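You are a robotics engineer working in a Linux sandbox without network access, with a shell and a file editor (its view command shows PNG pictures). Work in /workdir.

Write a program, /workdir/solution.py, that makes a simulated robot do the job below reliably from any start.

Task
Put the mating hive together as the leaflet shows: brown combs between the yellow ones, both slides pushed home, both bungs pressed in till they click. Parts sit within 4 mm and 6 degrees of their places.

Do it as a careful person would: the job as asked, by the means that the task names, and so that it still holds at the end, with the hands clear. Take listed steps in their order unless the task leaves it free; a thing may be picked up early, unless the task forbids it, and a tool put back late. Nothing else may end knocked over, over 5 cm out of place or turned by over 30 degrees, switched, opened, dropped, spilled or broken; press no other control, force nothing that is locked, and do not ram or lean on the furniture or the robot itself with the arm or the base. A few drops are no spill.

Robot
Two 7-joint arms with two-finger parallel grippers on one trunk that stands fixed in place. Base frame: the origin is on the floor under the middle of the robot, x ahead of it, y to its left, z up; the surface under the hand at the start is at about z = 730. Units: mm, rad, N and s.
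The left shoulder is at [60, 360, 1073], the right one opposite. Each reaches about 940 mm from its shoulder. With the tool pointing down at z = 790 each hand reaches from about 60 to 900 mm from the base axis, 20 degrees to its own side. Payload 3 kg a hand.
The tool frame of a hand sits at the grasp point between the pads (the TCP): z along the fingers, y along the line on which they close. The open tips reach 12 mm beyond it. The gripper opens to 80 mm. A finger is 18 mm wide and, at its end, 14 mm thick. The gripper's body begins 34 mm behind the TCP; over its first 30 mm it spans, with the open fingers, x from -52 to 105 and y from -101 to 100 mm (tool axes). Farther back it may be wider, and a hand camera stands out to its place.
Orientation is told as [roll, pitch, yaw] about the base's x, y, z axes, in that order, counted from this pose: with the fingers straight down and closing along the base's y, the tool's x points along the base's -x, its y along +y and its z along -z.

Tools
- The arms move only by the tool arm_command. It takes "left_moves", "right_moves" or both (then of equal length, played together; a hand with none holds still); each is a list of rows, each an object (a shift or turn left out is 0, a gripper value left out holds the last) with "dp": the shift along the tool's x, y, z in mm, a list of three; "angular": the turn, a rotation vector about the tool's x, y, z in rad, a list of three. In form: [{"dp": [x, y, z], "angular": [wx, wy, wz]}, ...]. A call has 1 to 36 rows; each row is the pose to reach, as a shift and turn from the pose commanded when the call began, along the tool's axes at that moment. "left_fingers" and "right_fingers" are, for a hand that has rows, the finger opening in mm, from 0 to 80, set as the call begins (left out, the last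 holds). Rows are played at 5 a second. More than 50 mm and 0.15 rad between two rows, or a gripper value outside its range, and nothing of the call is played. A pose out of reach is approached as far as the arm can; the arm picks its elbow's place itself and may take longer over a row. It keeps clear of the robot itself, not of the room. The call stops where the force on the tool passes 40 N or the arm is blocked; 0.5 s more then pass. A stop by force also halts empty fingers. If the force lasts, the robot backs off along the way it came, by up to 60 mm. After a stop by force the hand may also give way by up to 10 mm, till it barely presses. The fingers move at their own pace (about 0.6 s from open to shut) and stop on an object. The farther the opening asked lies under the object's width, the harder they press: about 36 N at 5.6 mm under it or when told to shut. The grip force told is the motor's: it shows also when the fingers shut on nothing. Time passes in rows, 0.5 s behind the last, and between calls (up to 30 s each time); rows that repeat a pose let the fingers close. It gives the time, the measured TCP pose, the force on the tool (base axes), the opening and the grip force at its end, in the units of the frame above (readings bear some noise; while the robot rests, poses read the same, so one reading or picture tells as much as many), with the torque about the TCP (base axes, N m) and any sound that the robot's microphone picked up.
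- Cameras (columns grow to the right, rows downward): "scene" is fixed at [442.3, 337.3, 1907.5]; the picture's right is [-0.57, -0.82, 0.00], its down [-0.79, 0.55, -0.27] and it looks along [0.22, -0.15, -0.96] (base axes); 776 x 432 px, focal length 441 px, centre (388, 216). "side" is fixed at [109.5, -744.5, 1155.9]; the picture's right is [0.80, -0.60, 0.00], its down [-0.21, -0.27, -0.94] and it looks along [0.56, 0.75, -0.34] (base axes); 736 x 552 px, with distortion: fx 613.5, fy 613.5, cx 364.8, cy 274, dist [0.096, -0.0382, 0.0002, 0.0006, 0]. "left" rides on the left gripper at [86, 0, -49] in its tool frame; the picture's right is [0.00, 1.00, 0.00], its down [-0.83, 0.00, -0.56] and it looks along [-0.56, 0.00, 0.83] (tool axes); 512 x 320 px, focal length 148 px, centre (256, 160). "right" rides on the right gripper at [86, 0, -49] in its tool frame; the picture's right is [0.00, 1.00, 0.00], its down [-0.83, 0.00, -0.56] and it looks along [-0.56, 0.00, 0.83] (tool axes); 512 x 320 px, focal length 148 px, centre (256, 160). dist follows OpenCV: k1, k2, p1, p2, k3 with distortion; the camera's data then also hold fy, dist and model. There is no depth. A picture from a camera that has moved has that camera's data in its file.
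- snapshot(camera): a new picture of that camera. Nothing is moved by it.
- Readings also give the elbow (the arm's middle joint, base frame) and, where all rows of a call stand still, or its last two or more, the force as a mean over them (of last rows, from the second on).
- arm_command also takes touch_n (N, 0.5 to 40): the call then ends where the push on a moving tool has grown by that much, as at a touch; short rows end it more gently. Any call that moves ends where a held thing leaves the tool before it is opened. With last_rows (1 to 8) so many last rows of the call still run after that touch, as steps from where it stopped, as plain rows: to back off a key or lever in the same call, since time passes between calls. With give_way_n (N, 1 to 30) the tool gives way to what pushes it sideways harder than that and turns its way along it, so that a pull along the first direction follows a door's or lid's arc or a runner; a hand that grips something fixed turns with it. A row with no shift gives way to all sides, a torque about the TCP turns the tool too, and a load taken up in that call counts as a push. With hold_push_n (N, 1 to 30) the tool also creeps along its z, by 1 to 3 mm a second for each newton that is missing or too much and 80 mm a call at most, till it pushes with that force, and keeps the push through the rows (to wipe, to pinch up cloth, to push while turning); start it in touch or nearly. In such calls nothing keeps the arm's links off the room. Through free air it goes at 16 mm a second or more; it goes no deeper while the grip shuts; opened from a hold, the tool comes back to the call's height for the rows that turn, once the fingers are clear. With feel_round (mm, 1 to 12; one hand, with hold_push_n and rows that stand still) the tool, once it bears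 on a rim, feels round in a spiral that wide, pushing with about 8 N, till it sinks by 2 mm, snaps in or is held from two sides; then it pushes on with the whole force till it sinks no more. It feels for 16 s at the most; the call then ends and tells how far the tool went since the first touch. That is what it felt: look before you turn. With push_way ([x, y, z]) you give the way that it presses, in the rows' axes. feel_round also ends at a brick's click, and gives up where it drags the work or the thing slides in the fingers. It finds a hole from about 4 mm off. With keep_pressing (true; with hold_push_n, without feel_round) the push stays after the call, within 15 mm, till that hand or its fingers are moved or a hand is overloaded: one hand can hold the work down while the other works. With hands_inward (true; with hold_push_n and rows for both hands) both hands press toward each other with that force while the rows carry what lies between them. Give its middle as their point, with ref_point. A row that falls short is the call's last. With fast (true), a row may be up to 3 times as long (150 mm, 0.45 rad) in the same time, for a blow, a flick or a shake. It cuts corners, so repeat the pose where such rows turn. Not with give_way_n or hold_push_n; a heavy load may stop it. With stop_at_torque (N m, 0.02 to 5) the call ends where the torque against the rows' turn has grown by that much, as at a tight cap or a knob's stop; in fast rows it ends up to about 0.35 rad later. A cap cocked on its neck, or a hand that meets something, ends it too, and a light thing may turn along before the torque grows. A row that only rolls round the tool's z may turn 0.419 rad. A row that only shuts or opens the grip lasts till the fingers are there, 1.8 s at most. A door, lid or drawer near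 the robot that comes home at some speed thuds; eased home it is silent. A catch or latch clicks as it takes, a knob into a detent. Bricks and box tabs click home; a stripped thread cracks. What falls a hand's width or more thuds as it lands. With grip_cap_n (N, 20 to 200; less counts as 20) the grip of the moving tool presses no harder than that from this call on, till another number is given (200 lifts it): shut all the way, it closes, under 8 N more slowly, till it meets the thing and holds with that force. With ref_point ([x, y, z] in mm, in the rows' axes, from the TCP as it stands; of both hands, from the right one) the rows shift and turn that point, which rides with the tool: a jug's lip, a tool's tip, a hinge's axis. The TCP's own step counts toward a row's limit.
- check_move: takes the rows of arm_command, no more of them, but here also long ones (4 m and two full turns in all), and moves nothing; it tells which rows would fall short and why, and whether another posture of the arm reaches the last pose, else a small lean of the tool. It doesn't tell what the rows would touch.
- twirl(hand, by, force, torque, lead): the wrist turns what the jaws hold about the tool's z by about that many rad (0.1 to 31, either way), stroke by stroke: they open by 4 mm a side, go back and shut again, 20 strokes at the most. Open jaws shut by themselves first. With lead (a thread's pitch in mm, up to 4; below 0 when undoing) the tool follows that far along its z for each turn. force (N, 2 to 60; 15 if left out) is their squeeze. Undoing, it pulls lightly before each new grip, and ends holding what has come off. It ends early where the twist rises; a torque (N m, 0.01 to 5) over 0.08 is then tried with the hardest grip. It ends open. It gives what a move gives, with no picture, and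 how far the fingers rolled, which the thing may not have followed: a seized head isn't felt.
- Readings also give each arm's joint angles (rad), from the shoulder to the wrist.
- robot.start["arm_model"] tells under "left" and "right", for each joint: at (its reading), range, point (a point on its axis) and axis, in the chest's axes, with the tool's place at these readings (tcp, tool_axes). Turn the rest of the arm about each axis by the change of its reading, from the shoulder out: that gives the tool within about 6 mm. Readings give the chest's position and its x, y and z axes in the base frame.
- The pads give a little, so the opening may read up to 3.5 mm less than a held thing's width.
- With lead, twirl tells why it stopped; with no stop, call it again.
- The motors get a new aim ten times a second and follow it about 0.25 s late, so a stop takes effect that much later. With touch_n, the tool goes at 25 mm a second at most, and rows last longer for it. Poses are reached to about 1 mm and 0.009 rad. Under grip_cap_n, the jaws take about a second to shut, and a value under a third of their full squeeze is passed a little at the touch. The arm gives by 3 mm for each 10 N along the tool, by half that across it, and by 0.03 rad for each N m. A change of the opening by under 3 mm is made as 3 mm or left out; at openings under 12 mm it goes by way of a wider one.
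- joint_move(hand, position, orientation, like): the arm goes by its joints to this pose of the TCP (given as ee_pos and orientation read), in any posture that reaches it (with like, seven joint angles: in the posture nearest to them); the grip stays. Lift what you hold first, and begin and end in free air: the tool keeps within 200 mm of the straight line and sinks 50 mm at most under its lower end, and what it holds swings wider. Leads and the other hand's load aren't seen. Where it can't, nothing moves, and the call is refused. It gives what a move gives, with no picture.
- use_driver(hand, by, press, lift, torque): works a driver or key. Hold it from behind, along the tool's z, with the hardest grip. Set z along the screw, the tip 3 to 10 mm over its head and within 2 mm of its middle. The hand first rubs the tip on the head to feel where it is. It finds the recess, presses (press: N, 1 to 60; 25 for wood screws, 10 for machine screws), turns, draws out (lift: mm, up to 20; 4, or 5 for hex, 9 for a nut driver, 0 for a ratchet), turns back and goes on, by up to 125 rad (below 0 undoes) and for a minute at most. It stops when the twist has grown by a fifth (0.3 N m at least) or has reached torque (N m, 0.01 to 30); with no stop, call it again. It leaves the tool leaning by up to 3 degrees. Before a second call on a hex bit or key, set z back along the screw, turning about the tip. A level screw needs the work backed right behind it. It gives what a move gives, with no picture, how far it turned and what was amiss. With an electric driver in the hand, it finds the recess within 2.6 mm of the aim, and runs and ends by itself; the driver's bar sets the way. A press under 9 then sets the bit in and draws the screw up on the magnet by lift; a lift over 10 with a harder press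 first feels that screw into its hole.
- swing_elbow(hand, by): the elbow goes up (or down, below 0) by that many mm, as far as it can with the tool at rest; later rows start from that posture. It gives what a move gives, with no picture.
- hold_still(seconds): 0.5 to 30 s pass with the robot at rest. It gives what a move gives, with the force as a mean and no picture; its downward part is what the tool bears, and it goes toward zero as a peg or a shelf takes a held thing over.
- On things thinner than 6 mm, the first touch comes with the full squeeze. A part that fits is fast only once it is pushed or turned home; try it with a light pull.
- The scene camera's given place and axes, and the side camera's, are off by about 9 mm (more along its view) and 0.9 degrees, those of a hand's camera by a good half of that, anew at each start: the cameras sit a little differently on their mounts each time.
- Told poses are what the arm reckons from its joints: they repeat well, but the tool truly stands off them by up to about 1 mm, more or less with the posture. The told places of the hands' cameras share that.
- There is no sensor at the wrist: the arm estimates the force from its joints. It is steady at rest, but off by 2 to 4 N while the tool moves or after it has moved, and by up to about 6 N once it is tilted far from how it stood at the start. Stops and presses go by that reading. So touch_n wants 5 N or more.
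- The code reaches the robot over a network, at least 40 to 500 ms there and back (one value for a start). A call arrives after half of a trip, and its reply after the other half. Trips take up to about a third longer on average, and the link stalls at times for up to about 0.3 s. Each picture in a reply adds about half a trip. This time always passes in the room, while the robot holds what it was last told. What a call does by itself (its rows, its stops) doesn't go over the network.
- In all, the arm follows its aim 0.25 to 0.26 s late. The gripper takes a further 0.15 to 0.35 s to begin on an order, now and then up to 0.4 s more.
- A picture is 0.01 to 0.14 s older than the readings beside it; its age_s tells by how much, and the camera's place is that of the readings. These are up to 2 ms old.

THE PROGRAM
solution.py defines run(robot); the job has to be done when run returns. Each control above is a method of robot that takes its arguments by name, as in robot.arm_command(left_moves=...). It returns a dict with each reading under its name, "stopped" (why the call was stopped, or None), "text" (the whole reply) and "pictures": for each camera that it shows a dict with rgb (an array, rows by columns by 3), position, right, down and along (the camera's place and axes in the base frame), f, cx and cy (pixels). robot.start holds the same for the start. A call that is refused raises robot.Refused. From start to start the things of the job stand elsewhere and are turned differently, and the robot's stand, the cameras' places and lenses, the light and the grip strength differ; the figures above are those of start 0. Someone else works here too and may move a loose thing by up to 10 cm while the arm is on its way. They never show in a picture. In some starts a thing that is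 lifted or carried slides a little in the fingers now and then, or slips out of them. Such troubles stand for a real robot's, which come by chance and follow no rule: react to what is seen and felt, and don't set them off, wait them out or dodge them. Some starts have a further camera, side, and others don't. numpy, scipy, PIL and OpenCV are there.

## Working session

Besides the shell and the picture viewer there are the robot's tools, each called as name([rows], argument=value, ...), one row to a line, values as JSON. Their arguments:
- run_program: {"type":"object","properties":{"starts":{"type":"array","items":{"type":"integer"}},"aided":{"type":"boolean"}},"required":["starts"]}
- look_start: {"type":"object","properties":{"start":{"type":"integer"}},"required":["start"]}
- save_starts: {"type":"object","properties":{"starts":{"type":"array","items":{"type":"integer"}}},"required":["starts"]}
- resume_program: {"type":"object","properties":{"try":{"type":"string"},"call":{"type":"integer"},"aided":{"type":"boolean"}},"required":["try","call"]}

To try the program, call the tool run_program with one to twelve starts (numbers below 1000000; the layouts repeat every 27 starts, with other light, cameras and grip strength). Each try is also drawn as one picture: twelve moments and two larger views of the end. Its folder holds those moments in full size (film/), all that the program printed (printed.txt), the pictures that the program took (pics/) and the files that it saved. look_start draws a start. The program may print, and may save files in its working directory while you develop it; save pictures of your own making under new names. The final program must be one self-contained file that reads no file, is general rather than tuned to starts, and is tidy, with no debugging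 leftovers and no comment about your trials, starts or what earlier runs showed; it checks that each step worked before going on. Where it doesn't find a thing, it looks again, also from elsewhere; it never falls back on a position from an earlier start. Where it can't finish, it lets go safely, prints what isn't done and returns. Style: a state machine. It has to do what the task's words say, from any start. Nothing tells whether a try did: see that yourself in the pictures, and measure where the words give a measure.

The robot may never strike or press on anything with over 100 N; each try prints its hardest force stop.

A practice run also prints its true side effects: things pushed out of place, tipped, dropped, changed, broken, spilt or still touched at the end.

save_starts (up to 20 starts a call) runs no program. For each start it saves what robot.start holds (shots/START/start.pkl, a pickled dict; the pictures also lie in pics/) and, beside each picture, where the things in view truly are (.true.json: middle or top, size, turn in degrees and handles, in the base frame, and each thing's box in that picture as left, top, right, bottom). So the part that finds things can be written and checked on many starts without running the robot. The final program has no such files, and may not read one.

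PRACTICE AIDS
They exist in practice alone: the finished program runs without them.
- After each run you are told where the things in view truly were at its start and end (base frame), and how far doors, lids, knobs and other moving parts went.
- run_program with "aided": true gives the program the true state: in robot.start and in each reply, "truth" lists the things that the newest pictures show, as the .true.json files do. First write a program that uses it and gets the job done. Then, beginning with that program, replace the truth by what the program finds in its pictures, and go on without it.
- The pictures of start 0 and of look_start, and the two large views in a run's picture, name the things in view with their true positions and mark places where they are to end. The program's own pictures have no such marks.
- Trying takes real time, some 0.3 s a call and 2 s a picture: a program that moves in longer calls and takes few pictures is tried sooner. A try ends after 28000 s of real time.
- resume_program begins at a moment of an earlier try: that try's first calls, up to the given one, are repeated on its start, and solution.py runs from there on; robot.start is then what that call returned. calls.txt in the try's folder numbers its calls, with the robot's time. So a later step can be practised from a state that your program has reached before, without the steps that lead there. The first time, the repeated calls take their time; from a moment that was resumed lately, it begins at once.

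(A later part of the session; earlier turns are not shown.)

```bash
cd /workdir && ls && wc -l src/*.py dev/dbg2.py && cat src/a_geom.py src/b_model.py
```

```text
__pycache__
dev
mk
mk2
pics
runs
shots
solution.py
src
start0
tools
v
  200 src/a_geom.py
   89 src/b_model.py
  186 src/c_fit.py
  226 src/d_find.py
  160 src/e_arm.py
  415 src/f_plan.py
   68 src/g_bench.py
  315 src/h_job.py
    4 src/z_run.py
   85 dev/dbg2.py
 1748 total
"""Assembles the mating hive in the order of its leaflet.

Every part has a small polyhedral model.  The parts are found by colour in the
cameras' pictures, measured by fitting the models' edges, gripped in a way that
is both within reach and clear of the neighbours, guided in under the eyes of
both hand cameras, and measured again where they sit.  Units: mm, N, degrees.
"""
import itertools
from collections import namedtuple
from enum import Enum, auto

import cv2
import numpy as np
from scipy.sparse import csr_matrix
from scipy.sparse.csgraph import dijkstra
from scipy.spatial import ConvexHull
from scipy.spatial.transform import Rotation

HANDS = ("left", "right")
TABLE = 730.0
UP = np.array([0.0, 0.0, 1.0])


# ------------------------------------------------------------------ geometry

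def shift(x=0.0, y=0.0, z=0.0):
    T = np.eye(4)
    T[:3, 3] = x, y, z
    return T


def turn(axis, degrees):
    T = np.eye(4)
    i, j = {"x": (1, 2), "y": (2, 0), "z": (0, 1)}[axis]
    T[i, i] = T[j, j] = np.cos(np.radians(degrees))
    T[j, i] = np.sin(np.radians(degrees))
    T[i, j] = -T[j, i]
    return T


def frame(position, axes):
    T = shift(*position)
    T[:3, :3] = Rotation.from_matrix(axes).as_matrix()
    return T


def twist(step):
    """The pose for a shift step[:3] and a rotation vector step[3:] (rad)."""
    T = shift(*step[:3])
    T[:3, :3] = Rotation.from_rotvec(step[3:]).as_matrix()
    return T


def untwist(T):
    return np.r_[T[:3, 3], Rotation.from_matrix(T[:3, :3]).as_rotvec()]


def inverse(T):
    return np.linalg.inv(T)


def apply(T, points):
    return np.asarray(points, float) @ T[:3, :3].T + T[:3, 3]


def unit(v):
    v = np.asarray(v, float)
    return v / np.maximum(np.linalg.norm(v, axis=-1, keepdims=True), 1e-9)


def on_table(x, y, yaw):
    return shift(x, y, TABLE) @ turn("z", yaw)


def yaw_of(T):
    return np.degrees(np.arctan2(T[1, 0], T[0, 0]))


def lean_of(T):
    return np.degrees(np.arccos(np.clip(T[2, 2], -1, 1)))


def wrap(degrees):
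    return (degrees + 180) % 360 - 180


def apart(A, B):
    """Distance and angle between two poses."""
    cosine = (np.trace(A[:3, :3].T @ B[:3, :3]) - 1) / 2
    return np.linalg.norm(A[:3, 3] - B[:3, 3]), np.degrees(np.arccos(np.clip(cosine, -1, 1)))


def between(A, B, share):
    """The pose that share of the way from A to B."""
    turned = A @ twist(np.r_[0, 0, 0, untwist(inverse(A) @ B)[3:] * share])
    return frame(A[:3, 3] + (B[:3, 3] - A[:3, 3]) * share, turned[:3, :3])


def box(colour, x, y, z):
    return colour, np.array(list(itertools.product(x, y, z)), float)


def prism(colour, axis, span, outline):
    """A convex outline drawn out along one axis."""
    return colour, np.array([np.insert(np.array(p, float), axis, s) for s in span for p in outline])


def disc(colour, x, y, radius, z, sides=20):
    a = np.arange(sides) * 2 * np.pi / sides
    return prism(colour, 2, z, np.c_[x + radius * np.cos(a), y + radius * np.sin(a)])


def mirrored(axis, *solids):
    flip = np.where(np.arange(3) == axis, -1, 1)
    return list(solids) + [(colour, corners * flip) for colour, corners in solids]


class Shape:
    """A union of convex solids, each of one colour, with points along its edges and on its faces."""

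    def __init__(self, solids, spacing=3.0):
        self.solids = [corners for _, corners in solids]
        self.corners = np.vstack(self.solids)
        self.low, self.high = self.corners.min(0), self.corners.max(0)
        self.middle, self.radius = (self.low + self.high) / 2, np.linalg.norm(self.high - self.low) / 2
        self.colours = np.array([COLOURS.index(colour) for colour, _ in solids])
        faces, edges, skin, first = [], [], [], 0
        for _, corners in solids:
            planes = []
            for plane in ConvexHull(corners).equations:
                if all(plane[:3] @ known[:3] < 0.99999 for known in planes):
                    planes.append(plane)
            planes = np.array(planes)
            touch = abs(corners @ planes[:, :3].T + planes[:, 3]) < 0.02
            for i, j in itertools.combinations(range(len(corners)), 2):
                shared = np.flatnonzero(touch[i] & touch[j])
                if len(shared) >= 2:
                    count = max(1, int(np.linalg.norm(corners[i] - corners[j]) / spacing))
                    edges += [(first + i, first + j, (k + 0.5) / count, *planes[shared[:2], :3].ravel())
                              for k in range(count)]
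            skin += [self._face_points(corners[touch[:, k]], planes, k, len(faces)) for k in range(len(planes))]
            faces.append(planes)
            first += len(corners)
        self.planes = np.vstack(faces)
        self.starts = np.cumsum([0] + [len(planes) for planes in faces[:-1]])
        self.owner = np.repeat(np.arange(len(faces)), [len(planes) for planes in faces])
        edges = np.array(edges)
        a, b = self.corners[edges[:, 0].astype(int)], self.corners[edges[:, 1].astype(int)]
        points = a + (b - a) * edges[:, 2:3]
        sides = edges[:, 3:].reshape(-1, 2, 3)
        bare = (self.distance(points + 0.3 * unit(sides.sum(1))) > 0.02)
        self.edge_source = edges[bare, :3]
        self.edge_points, self.edge_ways, self.edge_sides = points[bare], unit(b - a)[bare], sides[bare]
        self.edge_lots = (np.arange(bare.sum()) * 0.618034) % 1
        self.spacing = spacing
        skin = np.vstack(skin)
        skin = skin[self.distance(skin[:, :3] + 0.5 * skin[:, 3:6]) > 0.1]
        self.skin, self.skin_normals = skin[:, :3], skin[:, 3:6]
        self.skin_colours = self.colours[skin[:, 6].astype(int)]
        self.shell = np.vstack([self.corners, self.edge_points[self.edge_lots < 0.4], self.skin[::3]])

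    @staticmethod
    def _face_points(corners, planes, k, solid, pitch=7.0):
        normal, middle = planes[k, :3], corners.mean(0)
        u = unit(np.cross(normal, np.eye(3)[np.argmin(abs(normal))]))
        v = np.cross(normal, u)
        grid = []
        for way in (u, v):
            reach = (corners - middle) @ way
            count = max(1, round(np.ptp(reach) / pitch))
            grid.append(reach.min() + (np.arange(count) + 0.5) / count * np.ptp(reach))
        points = np.array([middle + a * u + b * v for a in grid[0] for b in grid[1]])
        points = points[(points @ planes[:, :3].T + planes[:, 3]).max(1) < 0.05]
        return np.c_[points, np.tile(np.r_[normal, solid], (len(points), 1))]

    def distance(self, points):
        """Signed distance of points from the shape; never more than the true one."""
        heights = points @ self.planes[:, :3].T + self.planes[:, 3]
        return np.maximum.reduceat(heights, self.starts, axis=1).min(1)

    def cast(self, origin, ways):
        """For rays from one origin: the range to the first hit (inf for none) and the face hit."""
        ways = np.where(abs(ways) < 1e-9, 1e-9, ways)
        near, far = (self.low - origin) / ways, (self.high - origin) / ways
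        leave = np.maximum(near, far).min(1)
        rays = np.flatnonzero((np.minimum(near, far).max(1) <= leave) & (leave > 0))
        reach, face = np.full(len(ways), np.inf), np.zeros(len(ways), int)
        if len(rays):
            slope = (ways[rays] @ self.planes[:, :3].T).astype(np.float32)
            slope[slope == 0] = 1e-9
            t = -(self.planes[:, :3] @ origin + self.planes[:, 3]).astype(np.float32) / slope
            entries = np.where(slope < 0, t, -np.inf)
            enter = np.maximum.reduceat(entries, self.starts, axis=1)
            leave = np.minimum.reduceat(np.where(slope > 0, t, np.inf), self.starts, axis=1)
            enter[(enter > leave) | (enter <= 0)] = np.inf
            solid = enter.argmin(1)
            reach[rays] = enter[np.arange(len(rays)), solid]
            face[rays] = np.where(self.owner == solid[:, None], entries, -np.inf).argmax(1)
        return reach, face


# -------------------------------------------------------------------- models

# Each paint against the bench, in logarithms: brightness, red less green, blue less green; then their spreads.
PAINTS = {"table": ((-0.03, -0.02, -0.03), (0.32, 0.07, 0.10)), "blue": ((0.30, -0.59, 0.50), (0.50, 0.10, 0.10)),
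          "red": ((-0.05, 0.42, 0.14), (0.40, 0.16, 0.12)), "green": ((-0.15, -0.62, 0.00), (0.40, 0.20, 0.13)),
          "white": ((0.70, -0.34, 0.31), (0.35, 0.07, 0.08)), "wood": ((0.60, -0.16, -0.02), (0.22, 0.07, 0.09)),
          "brown": ((-0.20, 0.02, 0.03), (0.50, 0.08, 0.14)), "cork": ((0.15, -0.04, -0.03), (0.20, 0.06, 0.08)),
          "pine": ((0.40, -0.07, 0.00), (0.25, 0.04, 0.07)), "dark": ((-1.00, 0.00, -0.15), (0.50, 0.20, 0.25))}
COLOURS = list(PAINTS) + ["metal", "any", "robot"]
ROBOT = COLOURS.index("robot")
TO_PAINT = np.array([[1 / 3, 1, 0], [1 / 3, -1, -1], [1 / 3, 0, 1]])
TINTS = np.array([mean for mean, _ in PAINTS.values()] + [[np.nan] * 3] * 3) @ np.linalg.inv(TO_PAINT)
TINTS[[COLOURS.index("brown"), COLOURS.index("cork")]] = np.nan  # Brighter or darker than what is round them, by the light.

# The body's x runs from the entrance to the feeder; the floor slide goes in from its -y side.
NOTCHES = [-103.5 + 35 * k for k in range(5)]
GROOVE = 62.0
HOLES = (-80.0, 80.0)
RACK_SLOTS = [shift(x, 0, 18) for x in (-80, -40, 0, 40, 80)]
BLOCK_SLOTS = [shift(x, 0, 6) for x in (-25, 25)]


def make_shapes():
    teeth = [(-122, NOTCHES[0] - 9.2)] + [(x + 9.2, x + 25.8) for x in NOTCHES[:-1]] + [(NOTCHES[-1] + 9.2, 54)]
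    pegs = [(-97.5, -89.3), (89.3, 97.5)] + [(x + 9.3, x + 30.7) for x in (-80, -40, 0, 40)]
    solids = {
        "body": [box("wood", (-136, 136), (-69, 69), (0, 8)), box("wood", (-171.5, -136), (-49.7, 49.7), (0, 16.5)),
                 box("any", (-122, 122), (-55, 55), (13, 17)), box("dark", (-100, 100), (-69.03, -68), (8, 12.8)),
                 box("dark", (-136.03, -135), (-23, 23), (16.5, 30))]
        + mirrored(0, box("blue", (122, 136), (-69, 69), (8, 125)))
        + mirrored(1, box("blue", (-122, 122), (55, 69), (8, 111)), box("blue", (-122, 122), (62, 69), (111, 125)),
                   box("metal", (-145, -142), (25, 36), (16.5, 69.5)), box("metal", (-142, -136), (31, 36), (16.5, 69.5)),
                   box("wood", (GROOVE - 6, GROOVE - 3), (49, 55), (17, 110)),
                   box("wood", (GROOVE + 3, GROOVE + 6), (49, 55), (17, 110)),
                   *[box("metal", x, (55.6, 62), (111, 117)) for x in teeth]),
        "floor": [prism("white", 2, (0, 3.5), [(-98, 0), (98, 0), (98, 121.5), (92, 127.5), (-92, 127.5), (-98, 121.5)]),
                  box("wood", (-105.5, 105.5), (-7.5, 0), (0, 14.5)), box("wood", (-11.3, 11.3), (-31.3, -7.5), (0, 19.3))],
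        "gate": [box("red", (-2, 2), (-29.8, 29.8), (0, 74)), box("red", (-23.6, -2), (-7.6, 7.6), (57, 74))],
        "grid": [box("green", (-1.9, 1.9), (-54, 54), (0, 104))],
        "feeder": [box("white", (-21.4, 21.4), (-4, 4), (80, 98)), box("any", (-22, 22), (-50, 50), (0, 3))]
        + mirrored(0, box("white", (21.4, 23.7), (-49.5, 49.5), (0, 98)))
        + mirrored(1, prism("white", 2, (0, 98), [(-23.7, 49.5), (23.7, 49.5), (21.5, 51.7), (-21.5, 51.7)])),
        "comb": [box("brown", (-8, 8), (-61, 61), (82, 92)), box("brown", (-7.4, 7.4), (-50, 50), (0, 82))],
        "foundation": [box("wood", (-8, 8), (-61, 61), (82, 92)), box("wood", (-7.4, 7.4), (-50, 50), (0, 82))],
        "crown": [box("wood", (-136, 136), (-69, 69), (0, 6)), box("wood", (-27, 27), (-7.3, 7.3), (6, 25))]
        + [disc("dark", x, 0, 13, (1, 6.03)) for x in HOLES],
        "bung": [disc("cork", 0, 0, 16.8, (9, 22.7)), disc("cork", 0, 0, 11.5, (0, 9))],
        "roof": [box("wood", (-152, 152), (-8.8, 8.8), (66, 89.3)),
                 prism("blue", 0, (-146, 146), [(-78, 0), (78, 0), (78, 34), (0, 66.5), (-78, 34)])]
        + mirrored(1, prism("red", 0, (-152.5, 152.5), [(0, 71), (88.2, 34), (88.2, 30.4), (0, 67.4)])),
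        "block": [box("pine", (-44.8, 44.8), (-64.8, 64.8), (0, 6)), box("pine", (-22.2, 22.2), (-64.8, 64.8), (6, 25.7))]
        + mirrored(0, box("pine", (27.8, 44.8), (-64.8, 64.8), (6, 25.7))),
        "rack": [box("pine", (-99.6, 99.6), (-69, 69), (0, 6))]
        + mirrored(1, box("pine", (-99.6, 99.6), (55.3, 69), (6, 100)), box("pine", (-99.6, 99.6), (63, 69), (100, 106.5)),
                   *[box("pine", x, (55.6, 62), (100, 106)) for x in pegs]),
        "leaflet": [prism("white", 0, (-210, 210), [(0, 2), (125.5, 271), (128, 270), (2.5, 1)])],
    }
    return {kind: Shape(parts) for kind, parts in solids.items()}


SHAPES = make_shapes()
FINGER = Shape([prism("robot", 0, (-9.5, 9.5), [(0, 12), (13, 12), (0, -9), (15, -9)]),
                prism("robot", 0, (-11, 11), [(3, -9), (15, -9), (12, -34), (28, -34)])], 4)
PALM = Shape([prism("robot", 1, (-102, 102), [(-20, -34), (20, -34), (31, -75), (-31, -75), (31, -100), (-31, -100)])], 6)
WRIST = Shape([disc("robot", 0, 0, 50, (-290, -95), 10), box("robot", (-52, -20), (-20, 20), (-95, -45)),
               prism("robot", 1, (-16, 16), [(97, -41), (75, -55), (108, -63), (90, -79)]),
               prism("robot", 1, (-7, 7), [(78, -60), (88, -77), (25, -92), (25, -106)])], 8)
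TOOL_DOWN = turn("y", 180)
CAMERA = frame([86, 0, -49], np.array([[0, 1, 0], [-0.828, 0, -0.561], [-0.561, 0, 0.828]]).T)


def hand_bodies(tool, opening, whole=True):
    """The shapes of a hand with their poses; its own camera has no view of the wrist."""
    fingers = [(FINGER, tool @ turn("z", side) @ shift(0, opening / 2, 0)) for side in (0, 180)]
    return fingers + [(PALM, tool)] + [(WRIST, tool)] * whole


class Thing:
    """A part or a fixture.  Its pose is in the base frame, or in the tool frame of the hand that holds it."""

    def __init__(self, kind, pose, rests=False, host=None):
        self.kind, self.shape, self.pose = kind, SHAPES[kind], pose
        self.rests, self.host, self.hand = rests, host, None
        self.match = self.seen = self.paint = 0.0

    @property
    def middle(self):
        return apply(self.pose, self.shape.middle)
```

```bash
cd /workdir && cat src/c_fit.py src/d_find.py
```

```text
# -------------------------------------------------------------------- seeing

class View:
    """One picture, its camera, and where the hands were when it was taken."""

    def __init__(self, camera, picture, mounts, tools, openings):
        self.camera, self.mounts, self.tools, self.openings = camera, mounts, tools, openings
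        self.rgb = cv2.GaussianBlur(np.asarray(picture["rgb"], np.float32), (0, 0), 0.5)
        self.told = frame(picture["position"], np.array([picture[k] for k in ("right", "down", "along")]).T)
        self.f, self.centre = picture["f"], np.array([picture["cx"], picture["cy"]]) - 0.5
        self.size = np.array(self.rgb.shape[1::-1])
        self._paints = None

    @property
    def pose(self):
        return self.told @ self.mounts[self.camera]

    def project(self, points):
        """Pixels of base-frame points, and which of them lie in the picture."""
        local = apply(inverse(self.pose), points)
        pixels = local[..., :2] / np.maximum(local[..., 2:], 1) * self.f + self.centre
        return pixels, (local[..., 2] > 15) & ((pixels > 3) & (pixels < self.size - 4)).all(-1)

    def rays(self, pixels):
        return unit(np.c_[(pixels - self.centre) / self.f, np.ones(len(pixels))] @ self.pose[:3, :3].T)

    def place(self, thing):
        return self.tools[thing.hand] @ thing.pose if thing.hand else thing.pose

    def cast(self, things, pixels):
        """Range, colour and surface normal that the models predict at these pixels."""
        origin, ways = self.pose[:3, 3], self.rays(pixels)
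        reach = (TABLE - origin[2]) / np.minimum(ways[:, 2], -1e-6)
        ground = origin + ways * reach[:, None]
        bench = (abs(ground[:, 0] - 900) < 360) & (abs(ground[:, 1]) < 560)
        colour, normal = np.where(bench, COLOURS.index("table"), COLOURS.index("any")), np.tile(UP, (len(ways), 1))
        reach += 10
        bodies = [(thing.shape, self.place(thing)) for thing in things]
        for hand in HANDS:
            bodies += hand_bodies(self.tools[hand], self.openings[hand], hand != self.camera)
        for shape, pose in bodies:
            t, face = shape.cast(apply(inverse(pose), origin), ways @ pose[:3, :3])
            hit = t < reach
            reach[hit], colour[hit] = t[hit], shape.colours[shape.owner[face[hit]]]
            normal[hit] = shape.planes[face[hit], :3] @ pose[:3, :3].T
        return reach, colour, normal

    @property
    def paints(self):
        """For each pixel: how likely each paint is, then the log brightness, then whether no hand hides it."""
        if self._paints is None:
            coarse = np.stack(np.meshgrid(*(np.arange(1.5, n, 4) for n in self.size)), -1)
            colour = self.cast([], coarse.reshape(-1, 2))[1].reshape(coarse.shape[:2])
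            free = cv2.erode((colour != ROBOT).astype(np.float32), np.ones((3, 3)))
            logs = np.log(self.rgb + 6) @ TO_PAINT.astype(np.float32)
            bench = read(logs, coarse)[(colour == 0) & (free > 0)]
            typical = np.array([4.2, 0.46, -0.47])
            for width in (0.15, 0.08, 0.05, 0.05):
                weight = np.exp(-0.5 * (((bench - typical) / [6 * width, width, 1.5 * width]) ** 2).sum(1))
                typical = (weight @ bench + typical) / (weight.sum() + 1)
            logs -= typical
            odds = np.stack([np.exp(-0.5 * (((logs - np.float32(mean)) / np.float32(spread)) ** 2).sum(2))
                             for mean, spread in PAINTS.values()], 2)
            rivals = odds[..., :COLOURS.index("brown")].sum(2, keepdims=True) + 0.01
            free = cv2.resize(free, tuple(self.size), interpolation=cv2.INTER_NEAREST)
            self._paints = [np.ascontiguousarray(layer) for layer in
                            np.dstack([np.minimum(odds / rivals, 1), logs[..., 0], free]).transpose(2, 0, 1)]
        return self._paints


def read(image, pixels):
    """Interpolated values of an image at pixels (an array of rows by columns by 2)."""
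    return cv2.remap(image, pixels.astype(np.float32), None, cv2.INTER_LINEAR, borderMode=cv2.BORDER_REPLICATE)


def hue_weighted(contrast):
    """Shade changes brightness but hardly the hue, so the hue counts for more."""
    grey = contrast.mean(-1, keepdims=True)
    return grey + 2.5 * (contrast - grey)


class Edges:
    """The model edges of one thing that a view should show, and the picture's edges next to each."""

    def __init__(self, view, thing, things, span):
        self.view, self.thing = view, thing
        shape, pose, eye = thing.shape, view.place(thing), view.pose[:3, 3]
        points = apply(pose, shape.edge_points)
        pixels, inside = view.project(points)
        along = view.project(apply(pose, shape.edge_points + 0.1 * shape.edge_ways))[0] - pixels
        facing = np.einsum("nkj,nj->nk", shape.edge_sides, apply(inverse(pose), eye) - shape.edge_points) > 0
        sharp = (shape.edge_sides[:, 0] * shape.edge_sides[:, 1]).sum(1) < 0.85
        pitch = np.linalg.norm(along, axis=1) * 10 * shape.spacing
        index = np.flatnonzero(inside & facing.any(1) & (sharp | ~facing.all(1)) & (shape.edge_lots * 3 < pitch))
        across = unit(along[index]) @ np.array([[0, 1], [-1, 0]])
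        pixels = pixels[index]
        reach, colour, normal = view.cast(things, np.vstack([pixels - 0.8 * across, pixels + 0.8 * across, pixels]))
        reach, colour, normal = reach.reshape(3, -1), colour.reshape(3, -1), normal.reshape(3, -1, 3)
        depth = np.linalg.norm(points[index] - eye, axis=1)
        differ = (colour[0] != colour[1]) | ((normal[0] * normal[1]).sum(1) < 0.85)
        keep = (reach[2] > depth - 1.0) & (reach[:2].max(0) > depth - 8) & differ & (colour != ROBOT).all(0)
        self.index, self.across, self.pixels = index[keep], across[keep], pixels[keep]
        self.points, self.colours = shape.edge_points[self.index], colour[:2, keep]
        self.trust = np.where(self.colours[0] != self.colours[1], 1.0, 0.5)
        if len(self.index):
            self._search(span)

    def _search(self, span):
        steps = np.arange(-span - 1.5, span + 1.6, 0.5)
        line = self.pixels[:, None] + steps[:, None] * self.across[:, None]
        along = (self.across @ np.array([[0, -1], [1, 0]]))[:, None]
        profile = sum(read(self.view.rgb, line + k * along) for k in (-1, 0, 1)) / 3
        rise = profile[:, 4:] + profile[:, 3:-1] - profile[:, 1:-3] - profile[:, :-4]
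        contrast = hue_weighted(rise / (2 * profile.mean(1, keepdims=True) + 30))
        strength = np.linalg.norm(contrast, axis=2)
        expected = hue_weighted(TINTS[self.colours[1]] - TINTS[self.colours[0]])
        known = np.nan_to_num(np.linalg.norm(expected, axis=1)) > 0.2
        agree = np.einsum("nsc,nc->ns", unit(contrast), unit(np.nan_to_num(expected)))
        merit = strength / (strength + 0.15) * np.where(known[:, None], np.clip(0.55 + agree, 0.08, 1), 0.8)
        before, here, after = strength[:, :-2], strength[:, 1:-1], strength[:, 2:]
        merit = np.where((here > before) & (here >= after) & (here > 0.04), merit[:, 1:-1], 0)
        place = steps[3:-3] + 0.25 * np.clip((before - after) / np.minimum(before - 2 * here + after, -1e-9), -1, 1)
        best = np.argsort(-merit, axis=1)[:, :5]
        self.merits, self.offsets = np.take_along_axis(merit, best, 1), np.take_along_axis(place, best, 1)

    def pull(self, blur):
        """How far each model edge should move across itself (px), how sure that is, and its slopes."""
        view, thing = self.view, self.thing
        to_camera = inverse(view.pose) @ view.place(thing)
        local = apply(to_camera, self.points)
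        pixels = local[:, :2] / local[:, 2:] * view.f + view.centre
        misses = self.offsets - ((pixels - self.pixels) * self.across).sum(1, keepdims=True)
        odds = self.merits ** 2 * np.exp(-0.5 * (misses / blur) ** 2)
        total = odds.sum(1)
        miss = (odds * misses).sum(1) / (total + 1e-12)
        slope = np.c_[self.across, -(self.across * local[:, :2]).sum(1) / local[:, 2]] * view.f / local[:, 2:]
        own = slope @ to_camera[:3, :3]
        by_pose = np.c_[own, np.cross(self.points - thing.shape.middle, own)]
        return miss, self.trust * total / (total + 0.12), by_pose, -np.c_[slope, np.cross(local, slope)]


def stiffness(pose, shift_spread, turn_spread):
    """A prior on a pose, in its own axes, from spreads (mm, degrees) along and about the outer axes."""
    axes = np.kron(np.eye(2), pose[:3, :3])
    spread = np.r_[np.broadcast_to(shift_spread, 3), np.radians(np.broadcast_to(turn_spread, 3))]
    return axes.T @ np.diag(spread ** -2.0) @ axes


def fit(priors, views, things, spans=(6, 3, 2), cameras=()):
    """Moves the things in priors (thing: stiffness), and the named cameras' mounts, onto the pictures' edges."""
    loose = list(priors)
    centres = [shift(*thing.shape.middle) for thing in loose]
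    anchors = [inverse(thing.pose @ centre) for thing, centre in zip(loose, centres)]
    slot = {key: slice(6 * k, 6 * k + 6) for k, key in enumerate(loose + list(cameras))}
    mounts = views[0].mounts
    for span in spans:
        groups = [Edges(view, thing, things, span) for view in views for thing in loose]
        groups = [group for group in groups if len(group.index)]
        for blur in np.geomspace(span / 2, max(span / 5, 0.6), 6):
            A, b = np.zeros((6 * len(slot), 6 * len(slot))), np.zeros(6 * len(slot))
            for thing, anchor, centre in zip(loose, anchors, centres):
                A[slot[thing], slot[thing]] = priors[thing]
                b[slot[thing]] = -priors[thing] @ untwist(anchor @ thing.pose @ centre)
            for camera in cameras:
                A[slot[camera], slot[camera]] = stiffness(np.eye(4), 5, 0.6)
                b[slot[camera]] = -A[slot[camera], slot[camera]] @ untwist(mounts[camera])
            for group in groups:
                miss, weight, slopes, by_camera = group.pull(blur)
                where = np.r_[slot[group.thing]]
                if group.view.camera in cameras:
                    slopes, where = np.c_[slopes, by_camera], np.r_[where, slot[group.view.camera]]
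                weighted = slopes.T * weight / (2 * blur) ** 2
                A[np.ix_(where, where)] += weighted @ slopes
                b[where] += weighted @ miss
            step = np.linalg.solve(A, b)
            for thing, centre in zip(loose, centres):
                thing.pose = thing.pose @ centre @ twist(step[slot[thing]]) @ inverse(centre)
            for camera in cameras:
                mounts[camera] = mounts[camera] @ twist(step[slot[camera]])
    for thing in loose:
        mine = [group for group in groups if group.thing is thing]
        thing.seen = sum(group.trust.sum() for group in mine)
        thing.match = sum(group.pull(0.8)[1].sum() for group in mine) / max(thing.seen, 8)
    return groups



# ------------------------------------------------------------------- finding

CELL = 4.0
MAP_X, MAP_Y = np.arange(440, 1240, CELL), np.arange(-800, 800, CELL)
TELLING = [COLOURS.index(name) for name in ("blue", "red", "green", "white", "wood", "brown")]
MAIN_PAINT = {"body": "blue", "roof": "red", "gate": "red", "grid": "green", "floor": "white", "feeder": "white",
              "leaflet": "white", "crown": "wood", "foundation": "wood", "comb": "brown"}
HALF_TURN = turn("z", 180)
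GATE_RESTS = (90.0, -69.0)


def resting(kind, attitude, height=0.0):
    """The pose of a part in that attitude, its middle over the origin and its lowest corner at that height."""
    shape = SHAPES[kind]
    pose = attitude @ shift(*-shape.middle)
    return shift(z=height - apply(pose, shape.corners)[:, 2].min()) @ pose


def about(point, rotation):
    return shift(*point) @ rotation @ shift(*-np.asarray(point, float))


def loose(thing):
    """The prior for a thing that may have shifted on what it stands on."""
    if thing.rests:
        return stiffness(thing.pose, (10, 10, 0.05), (0.03, 0.03, 5))
    if thing.host:
        return stiffness(thing.pose, (2, 2, 1), 1.5)
    return stiffness(thing.pose, (8, 8, 4), 8)


def paint_match(thing, views, things):
    """The share of a thing's visible faces that show their paint, each paint counting alike."""
    shape, tally = thing.shape, np.zeros((len(COLOURS), 2))
    for view in views:
        pose, eye = view.place(thing), view.pose[:3, 3]
        points, normals = apply(pose, shape.skin), shape.skin_normals @ pose[:3, :3].T
        pixels, inside = view.project(points)
        inside &= (normals * unit(eye - points)).sum(1) > 0.25
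        inside &= np.isin(shape.skin_colours, TELLING) & (
            (shape.skin_colours != COLOURS.index("wood")) | (normals[:, 2] > 0.5))
        index = np.flatnonzero(inside)
        index = index[view.cast(things, pixels[index])[0] > np.linalg.norm(points[index] - eye, axis=1) - 1]
        for colour in np.unique(shape.skin_colours[index]):
            mine = pixels[index[shape.skin_colours[index] == colour]]
            tally[colour] += read(view.paints[colour], mine[None]).sum(), len(mine)
    weight = np.minimum(tally[:, 1], 10)
    return float((weight @ (tally[:, 0] / np.maximum(tally[:, 1], 1)) + 0.5) / (weight.sum() + 1))


def nearest_views(views, thing, count):
    """The views that show the thing from nearest."""
    def remoteness(view):
        middle = apply(view.place(thing), thing.shape.middle)
        return np.linalg.norm(view.pose[:3, 3] - middle) / view.f + 10 * (not view.project(middle)[1])

    return sorted(views, key=remoteness)[:count]


class Finder:
    """Searches the bench for things, leaving out what the things already known account for."""

    def __init__(self, views, known=()):
        self.views, self.known, self.layers = views, [], {}
        self.open = [view.paints[-1].copy() for view in views]
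        for thing in known:
            self.account_for(thing)

    def account_for(self, thing):
        self.known.append(thing)
        self.layers = {}
        for view, mask in zip(self.views, self.open):
            for corners in thing.shape.solids:
                points = apply(view.place(thing), corners)
                if apply(inverse(view.pose), points)[:, 2].min() > 5:
                    outline = cv2.convexHull(np.clip(view.project(points)[0], -9999, 9999).round().astype(np.int32))
                    cv2.fillConvexPoly(mask, outline, 0)
                    cv2.polylines(mask, [outline], True, 0, 3)

    def _sample(self, channel, height, cell=CELL, fill=1):
        """One channel of every view on a level plane, with gaps up to fill px closed, and how much each view counts."""
        axes = [np.arange(axis[0], axis[-1] + CELL, cell) for axis in (MAP_X, MAP_Y)]
        grid = np.stack(np.meshgrid(*axes, [TABLE + height], indexing="ij"), -1)[:, :, 0]
        for view, mask in zip(self.views, self.open):
            pixels, inside = view.project(grid)
            way = view.pose[:3, 3] - grid
            steepness = way[..., 2] ** 2 / np.einsum("ijk,ijk->ij", way, way)
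            image = cv2.morphologyEx(view.paints[channel], cv2.MORPH_CLOSE, np.ones((fill, fill)))
            yield read(image, pixels), read(mask, pixels) * inside * steepness ** 2

    def _layer(self, colour, height, fill):
        step = 8 if fill == 1 else 16
        key = colour, step * round(height / step), CELL, fill
        if key not in self.layers:
            samples = list(self._sample(*key))
            layer = sum(value * weight for value, weight in samples) / (sum(weight for _, weight in samples) + 0.02)
            self.layers[key] = np.pad(layer.astype(np.float32), 70)
        return self.layers[key]

    @staticmethod
    def _template(shape, rest, colour):
        """Points that should show the paint (weight over zero), and points round them that shouldn't."""
        def topmost(points):
            ways = unit(points - [0, 0, 1e4])
            reach, face = shape.cast(apply(inverse(rest), [0, 0, 1e4]), ways @ rest[:3, :3])
            return 1e4 + reach * ways[:, 2], np.where(np.isfinite(reach), shape.colours[shape.owner[face]], -1)

        points = apply(rest, shape.skin)
        on_top = (shape.skin_normals @ rest[2, :3] > 0.3) & (topmost(points)[0] < points[:, 2] + 1)
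        groups = [(points[on_top & (shape.skin_colours == colour)], 1.0)]
        if COLOURS[colour] != "wood":
            groups.append((points[shape.skin_colours == colour], 1.0))
        template = []
        for inner, weight in groups:
            outer = np.vstack([inner + step for step in ((11, 0, 0), (-11, 0, 0), (0, 11, 0), (0, -11, 0))])
            outer = outer[(topmost(outer)[1] != colour) | (topmost(outer)[0] < outer[:, 2] - 50)]
            for group, sign in ((inner, 1), (outer, -0.8)):
                group = group[np.random.default_rng(0).permutation(len(group))[:60]]
                template += [(*point, sign / len(group) / len(groups)) for point in group]
        return np.array(template)

    def guesses(self, kind, rest, near=None, count=2):
        """The poses, with their scores, at which the thing's main paint shows best."""
        colour = COLOURS.index(MAIN_PAINT[kind])
        template = self._template(SHAPES[kind], rest, colour)
        layers = [self._layer(colour, z, 21 if kind == "leaflet" else 1) for z in template[:, 2]]
        radius = np.hypot(template[:, 0], template[:, 1]).max()
        yaws = np.linspace(-180, 180, 4 * int(np.clip(radius / 6, 6, 24)), endpoint=False)
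        scores = np.zeros((len(yaws), len(MAP_X), len(MAP_Y)), np.float32)
        for score, yaw in zip(scores, yaws):
            cells = np.round(apply(turn("z", yaw), template[:, :3])[:, :2] / CELL).astype(int) + 70
            for (i, j), layer, weight in zip(cells, layers, template[:, 3].astype(np.float32)):
                score += weight * layer[i:i + len(MAP_X), j:j + len(MAP_Y)]
        if near is not None:
            scores[:, np.hypot(MAP_X[:, None] - near[0], MAP_Y - near[1]) > near[2]] = -1
        found = []
        for _ in range(count):
            k, i, j = np.unravel_index(scores.argmax(), scores.shape)
            found.append((float(scores[k, i, j]), on_table(MAP_X[i], MAP_Y[j], yaws[k]) @ rest))
            scores[abs(wrap(yaws - yaws[k])) < 40, max(i - 6, 0):i + 7, max(j - 6, 0):j + 7] = -1
        return found

    def discs(self, height, count=6):
        """Where a bung's head at that height shows best: a disc that is brighter than its rim all round."""
        total, weights = 0, 0
        ways = [(np.cos(a), np.sin(a)) for a in np.arange(12) * np.pi / 6]
        corks = self._sample(COLOURS.index("cork"), height, 2.0)
        for (bright, weight), (cork, _) in zip(self._sample(len(PAINTS), height, 2.0), corks):
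            bright = cv2.GaussianBlur(bright, (0, 0), 0.8)
            rim = sum(np.tanh((np.roll(bright, (round(6.5 * c), round(6.5 * s)), (0, 1))
                               - np.roll(bright, (round(10.5 * c), round(10.5 * s)), (0, 1))) / 0.08) for c, s in ways)
            weight = cv2.erode(weight, np.ones((17, 17)))
            total, weights = total + weight * rim / 12 * np.minimum(3 * cv2.blur(cork, (9, 9)), 1), weights + weight
        score = total / (weights + 0.3)
        found = []
        for _ in range(count):
            i, j = np.unravel_index(score.argmax(), score.shape)
            found.append((float(score[i, j]), on_table(MAP_X[0] + 2 * i, MAP_Y[0] + 2 * j, 0)))
            score[max(i - 12, 0):i + 13, max(j - 12, 0):j + 13] = -1
        return found

    def best(self, candidates, spans=(6, 3)):
        """The candidate that holds best once it is fitted, or None if none holds."""
        for thing in candidates:
            views = nearest_views(self.views, thing, 5)
            fit({thing: loose(thing)}, views, self.known + [thing], spans)
            thing.paint = paint_match(thing, views, self.known + [thing])
        return max((thing for thing in candidates if thing.match > 0.3 and thing.paint > 0.3), default=None,
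                   key=lambda thing: thing.match * thing.paint ** 0.5 * thing.seen ** 0.15 * (1 + 0.1 * thing.rests))

    def candidates(self, kind, attitude=np.eye(4), height=0.0, near=None, count=2):
        """Things of that kind and attitude, at the places where their paint shows best."""
        guesses = self.guesses(kind, resting(kind, attitude, height), near, count)
        return [Thing(kind, pose, rests=height == 0) for score, pose in guesses if score > max(0.6 * guesses[0][0], 0.08)]

    def find(self, kind, near=None):
        """One thing of that kind that isn't known yet, or None."""
        if kind == "bung":
            spots = [pose for score, pose in self.discs(22.7) if score > 0.5]
            return self.best([Thing(kind, pose, rests=True) for pose in spots
                              if near is None or np.hypot(*(pose[:2, 3] - near[:2])) < near[2]][:3], spans=(3, 2))
        if kind in ("rack", "block"):
            guest, slots = ("foundation", RACK_SLOTS) if kind == "rack" else ("grid", BLOCK_SLOTS)
            guests = self.candidates(guest, height=slots[0][2, 3], near=near, count=2)
            return self.best([Thing(kind, guest.pose @ inverse(slot), rests=True) for guest in guests for slot in slots],
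                             spans=(8, 5, 3))
        if kind == "gate":
            found = [thing for angle in GATE_RESTS for thing in self.candidates(kind, turn("y", angle), near=near)]
            found += [thing for angle in (-45, 45) for thing in self.candidates(kind, turn("y", angle), 0.5, near, 1)]
            found = [Thing(kind, about(thing.middle, turn("z", angle)) @ thing.pose, thing.rests)
                     for thing in found for angle in (0, 90, 180, 270)]
            return self.best(found + self.slotted(kind), spans=(5, 3, 2))
        if kind == "grid":
            return self.best(self.slotted(kind))
        found = self.candidates(kind, near=near, count=3 if kind in ("leaflet", "feeder") else 2)
        if kind == "body":
            found += [Thing(kind, thing.pose @ HALF_TURN, rests=True) for thing in found]
        return self.best(found, spans=(12, 6, 3) if kind == "leaflet" else (6, 4, 2))

    def slotted(self, kind):
        """Candidates for a thin part that stands in the slotted block."""
        return [Thing(kind, block.pose @ slot @ flip, host=block) for block in self.known if block.kind == "block"
                for slot in BLOCK_SLOTS for flip in (np.eye(4), HALF_TURN)[:1 + (kind == "gate")]]

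    def frames(self, rack):
        """The five frames in the rack: the two palest are the yellow ones."""
        frames = [Thing("foundation", rack.pose @ slot, host=rack) for slot in RACK_SLOTS]
        frames.sort(key=lambda one: paint_match(one, nearest_views(self.views, one, 4), self.known + [one]))
        return [Thing("comb", one.pose, host=rack) for one in frames[:3]] + frames[3:]


def identify(views):
    """All the things that these views of the whole bench show; they also calibrate the hand cameras."""
    large = ("roof", "body", "floor", "crown")
    for kinds in (large, large + ("rack", "block", "grid", "gate", "leaflet", "feeder", "bung", "bung")):
        finder = Finder(views)
        for kind in kinds:
            thing = finder.find(kind)
            if thing:
                for found in (finder.frames(thing) if kind == "rack" else []) + [thing]:
                    finder.account_for(found)
        standing = [thing for thing in finder.known if thing.kind in large + ("feeder", "rack", "block")]
        fit({thing: loose(thing) for thing in standing}, views, finder.known, (6, 4, 2) if kinds is large else (3, 2), HANDS)
    return finder.known
```

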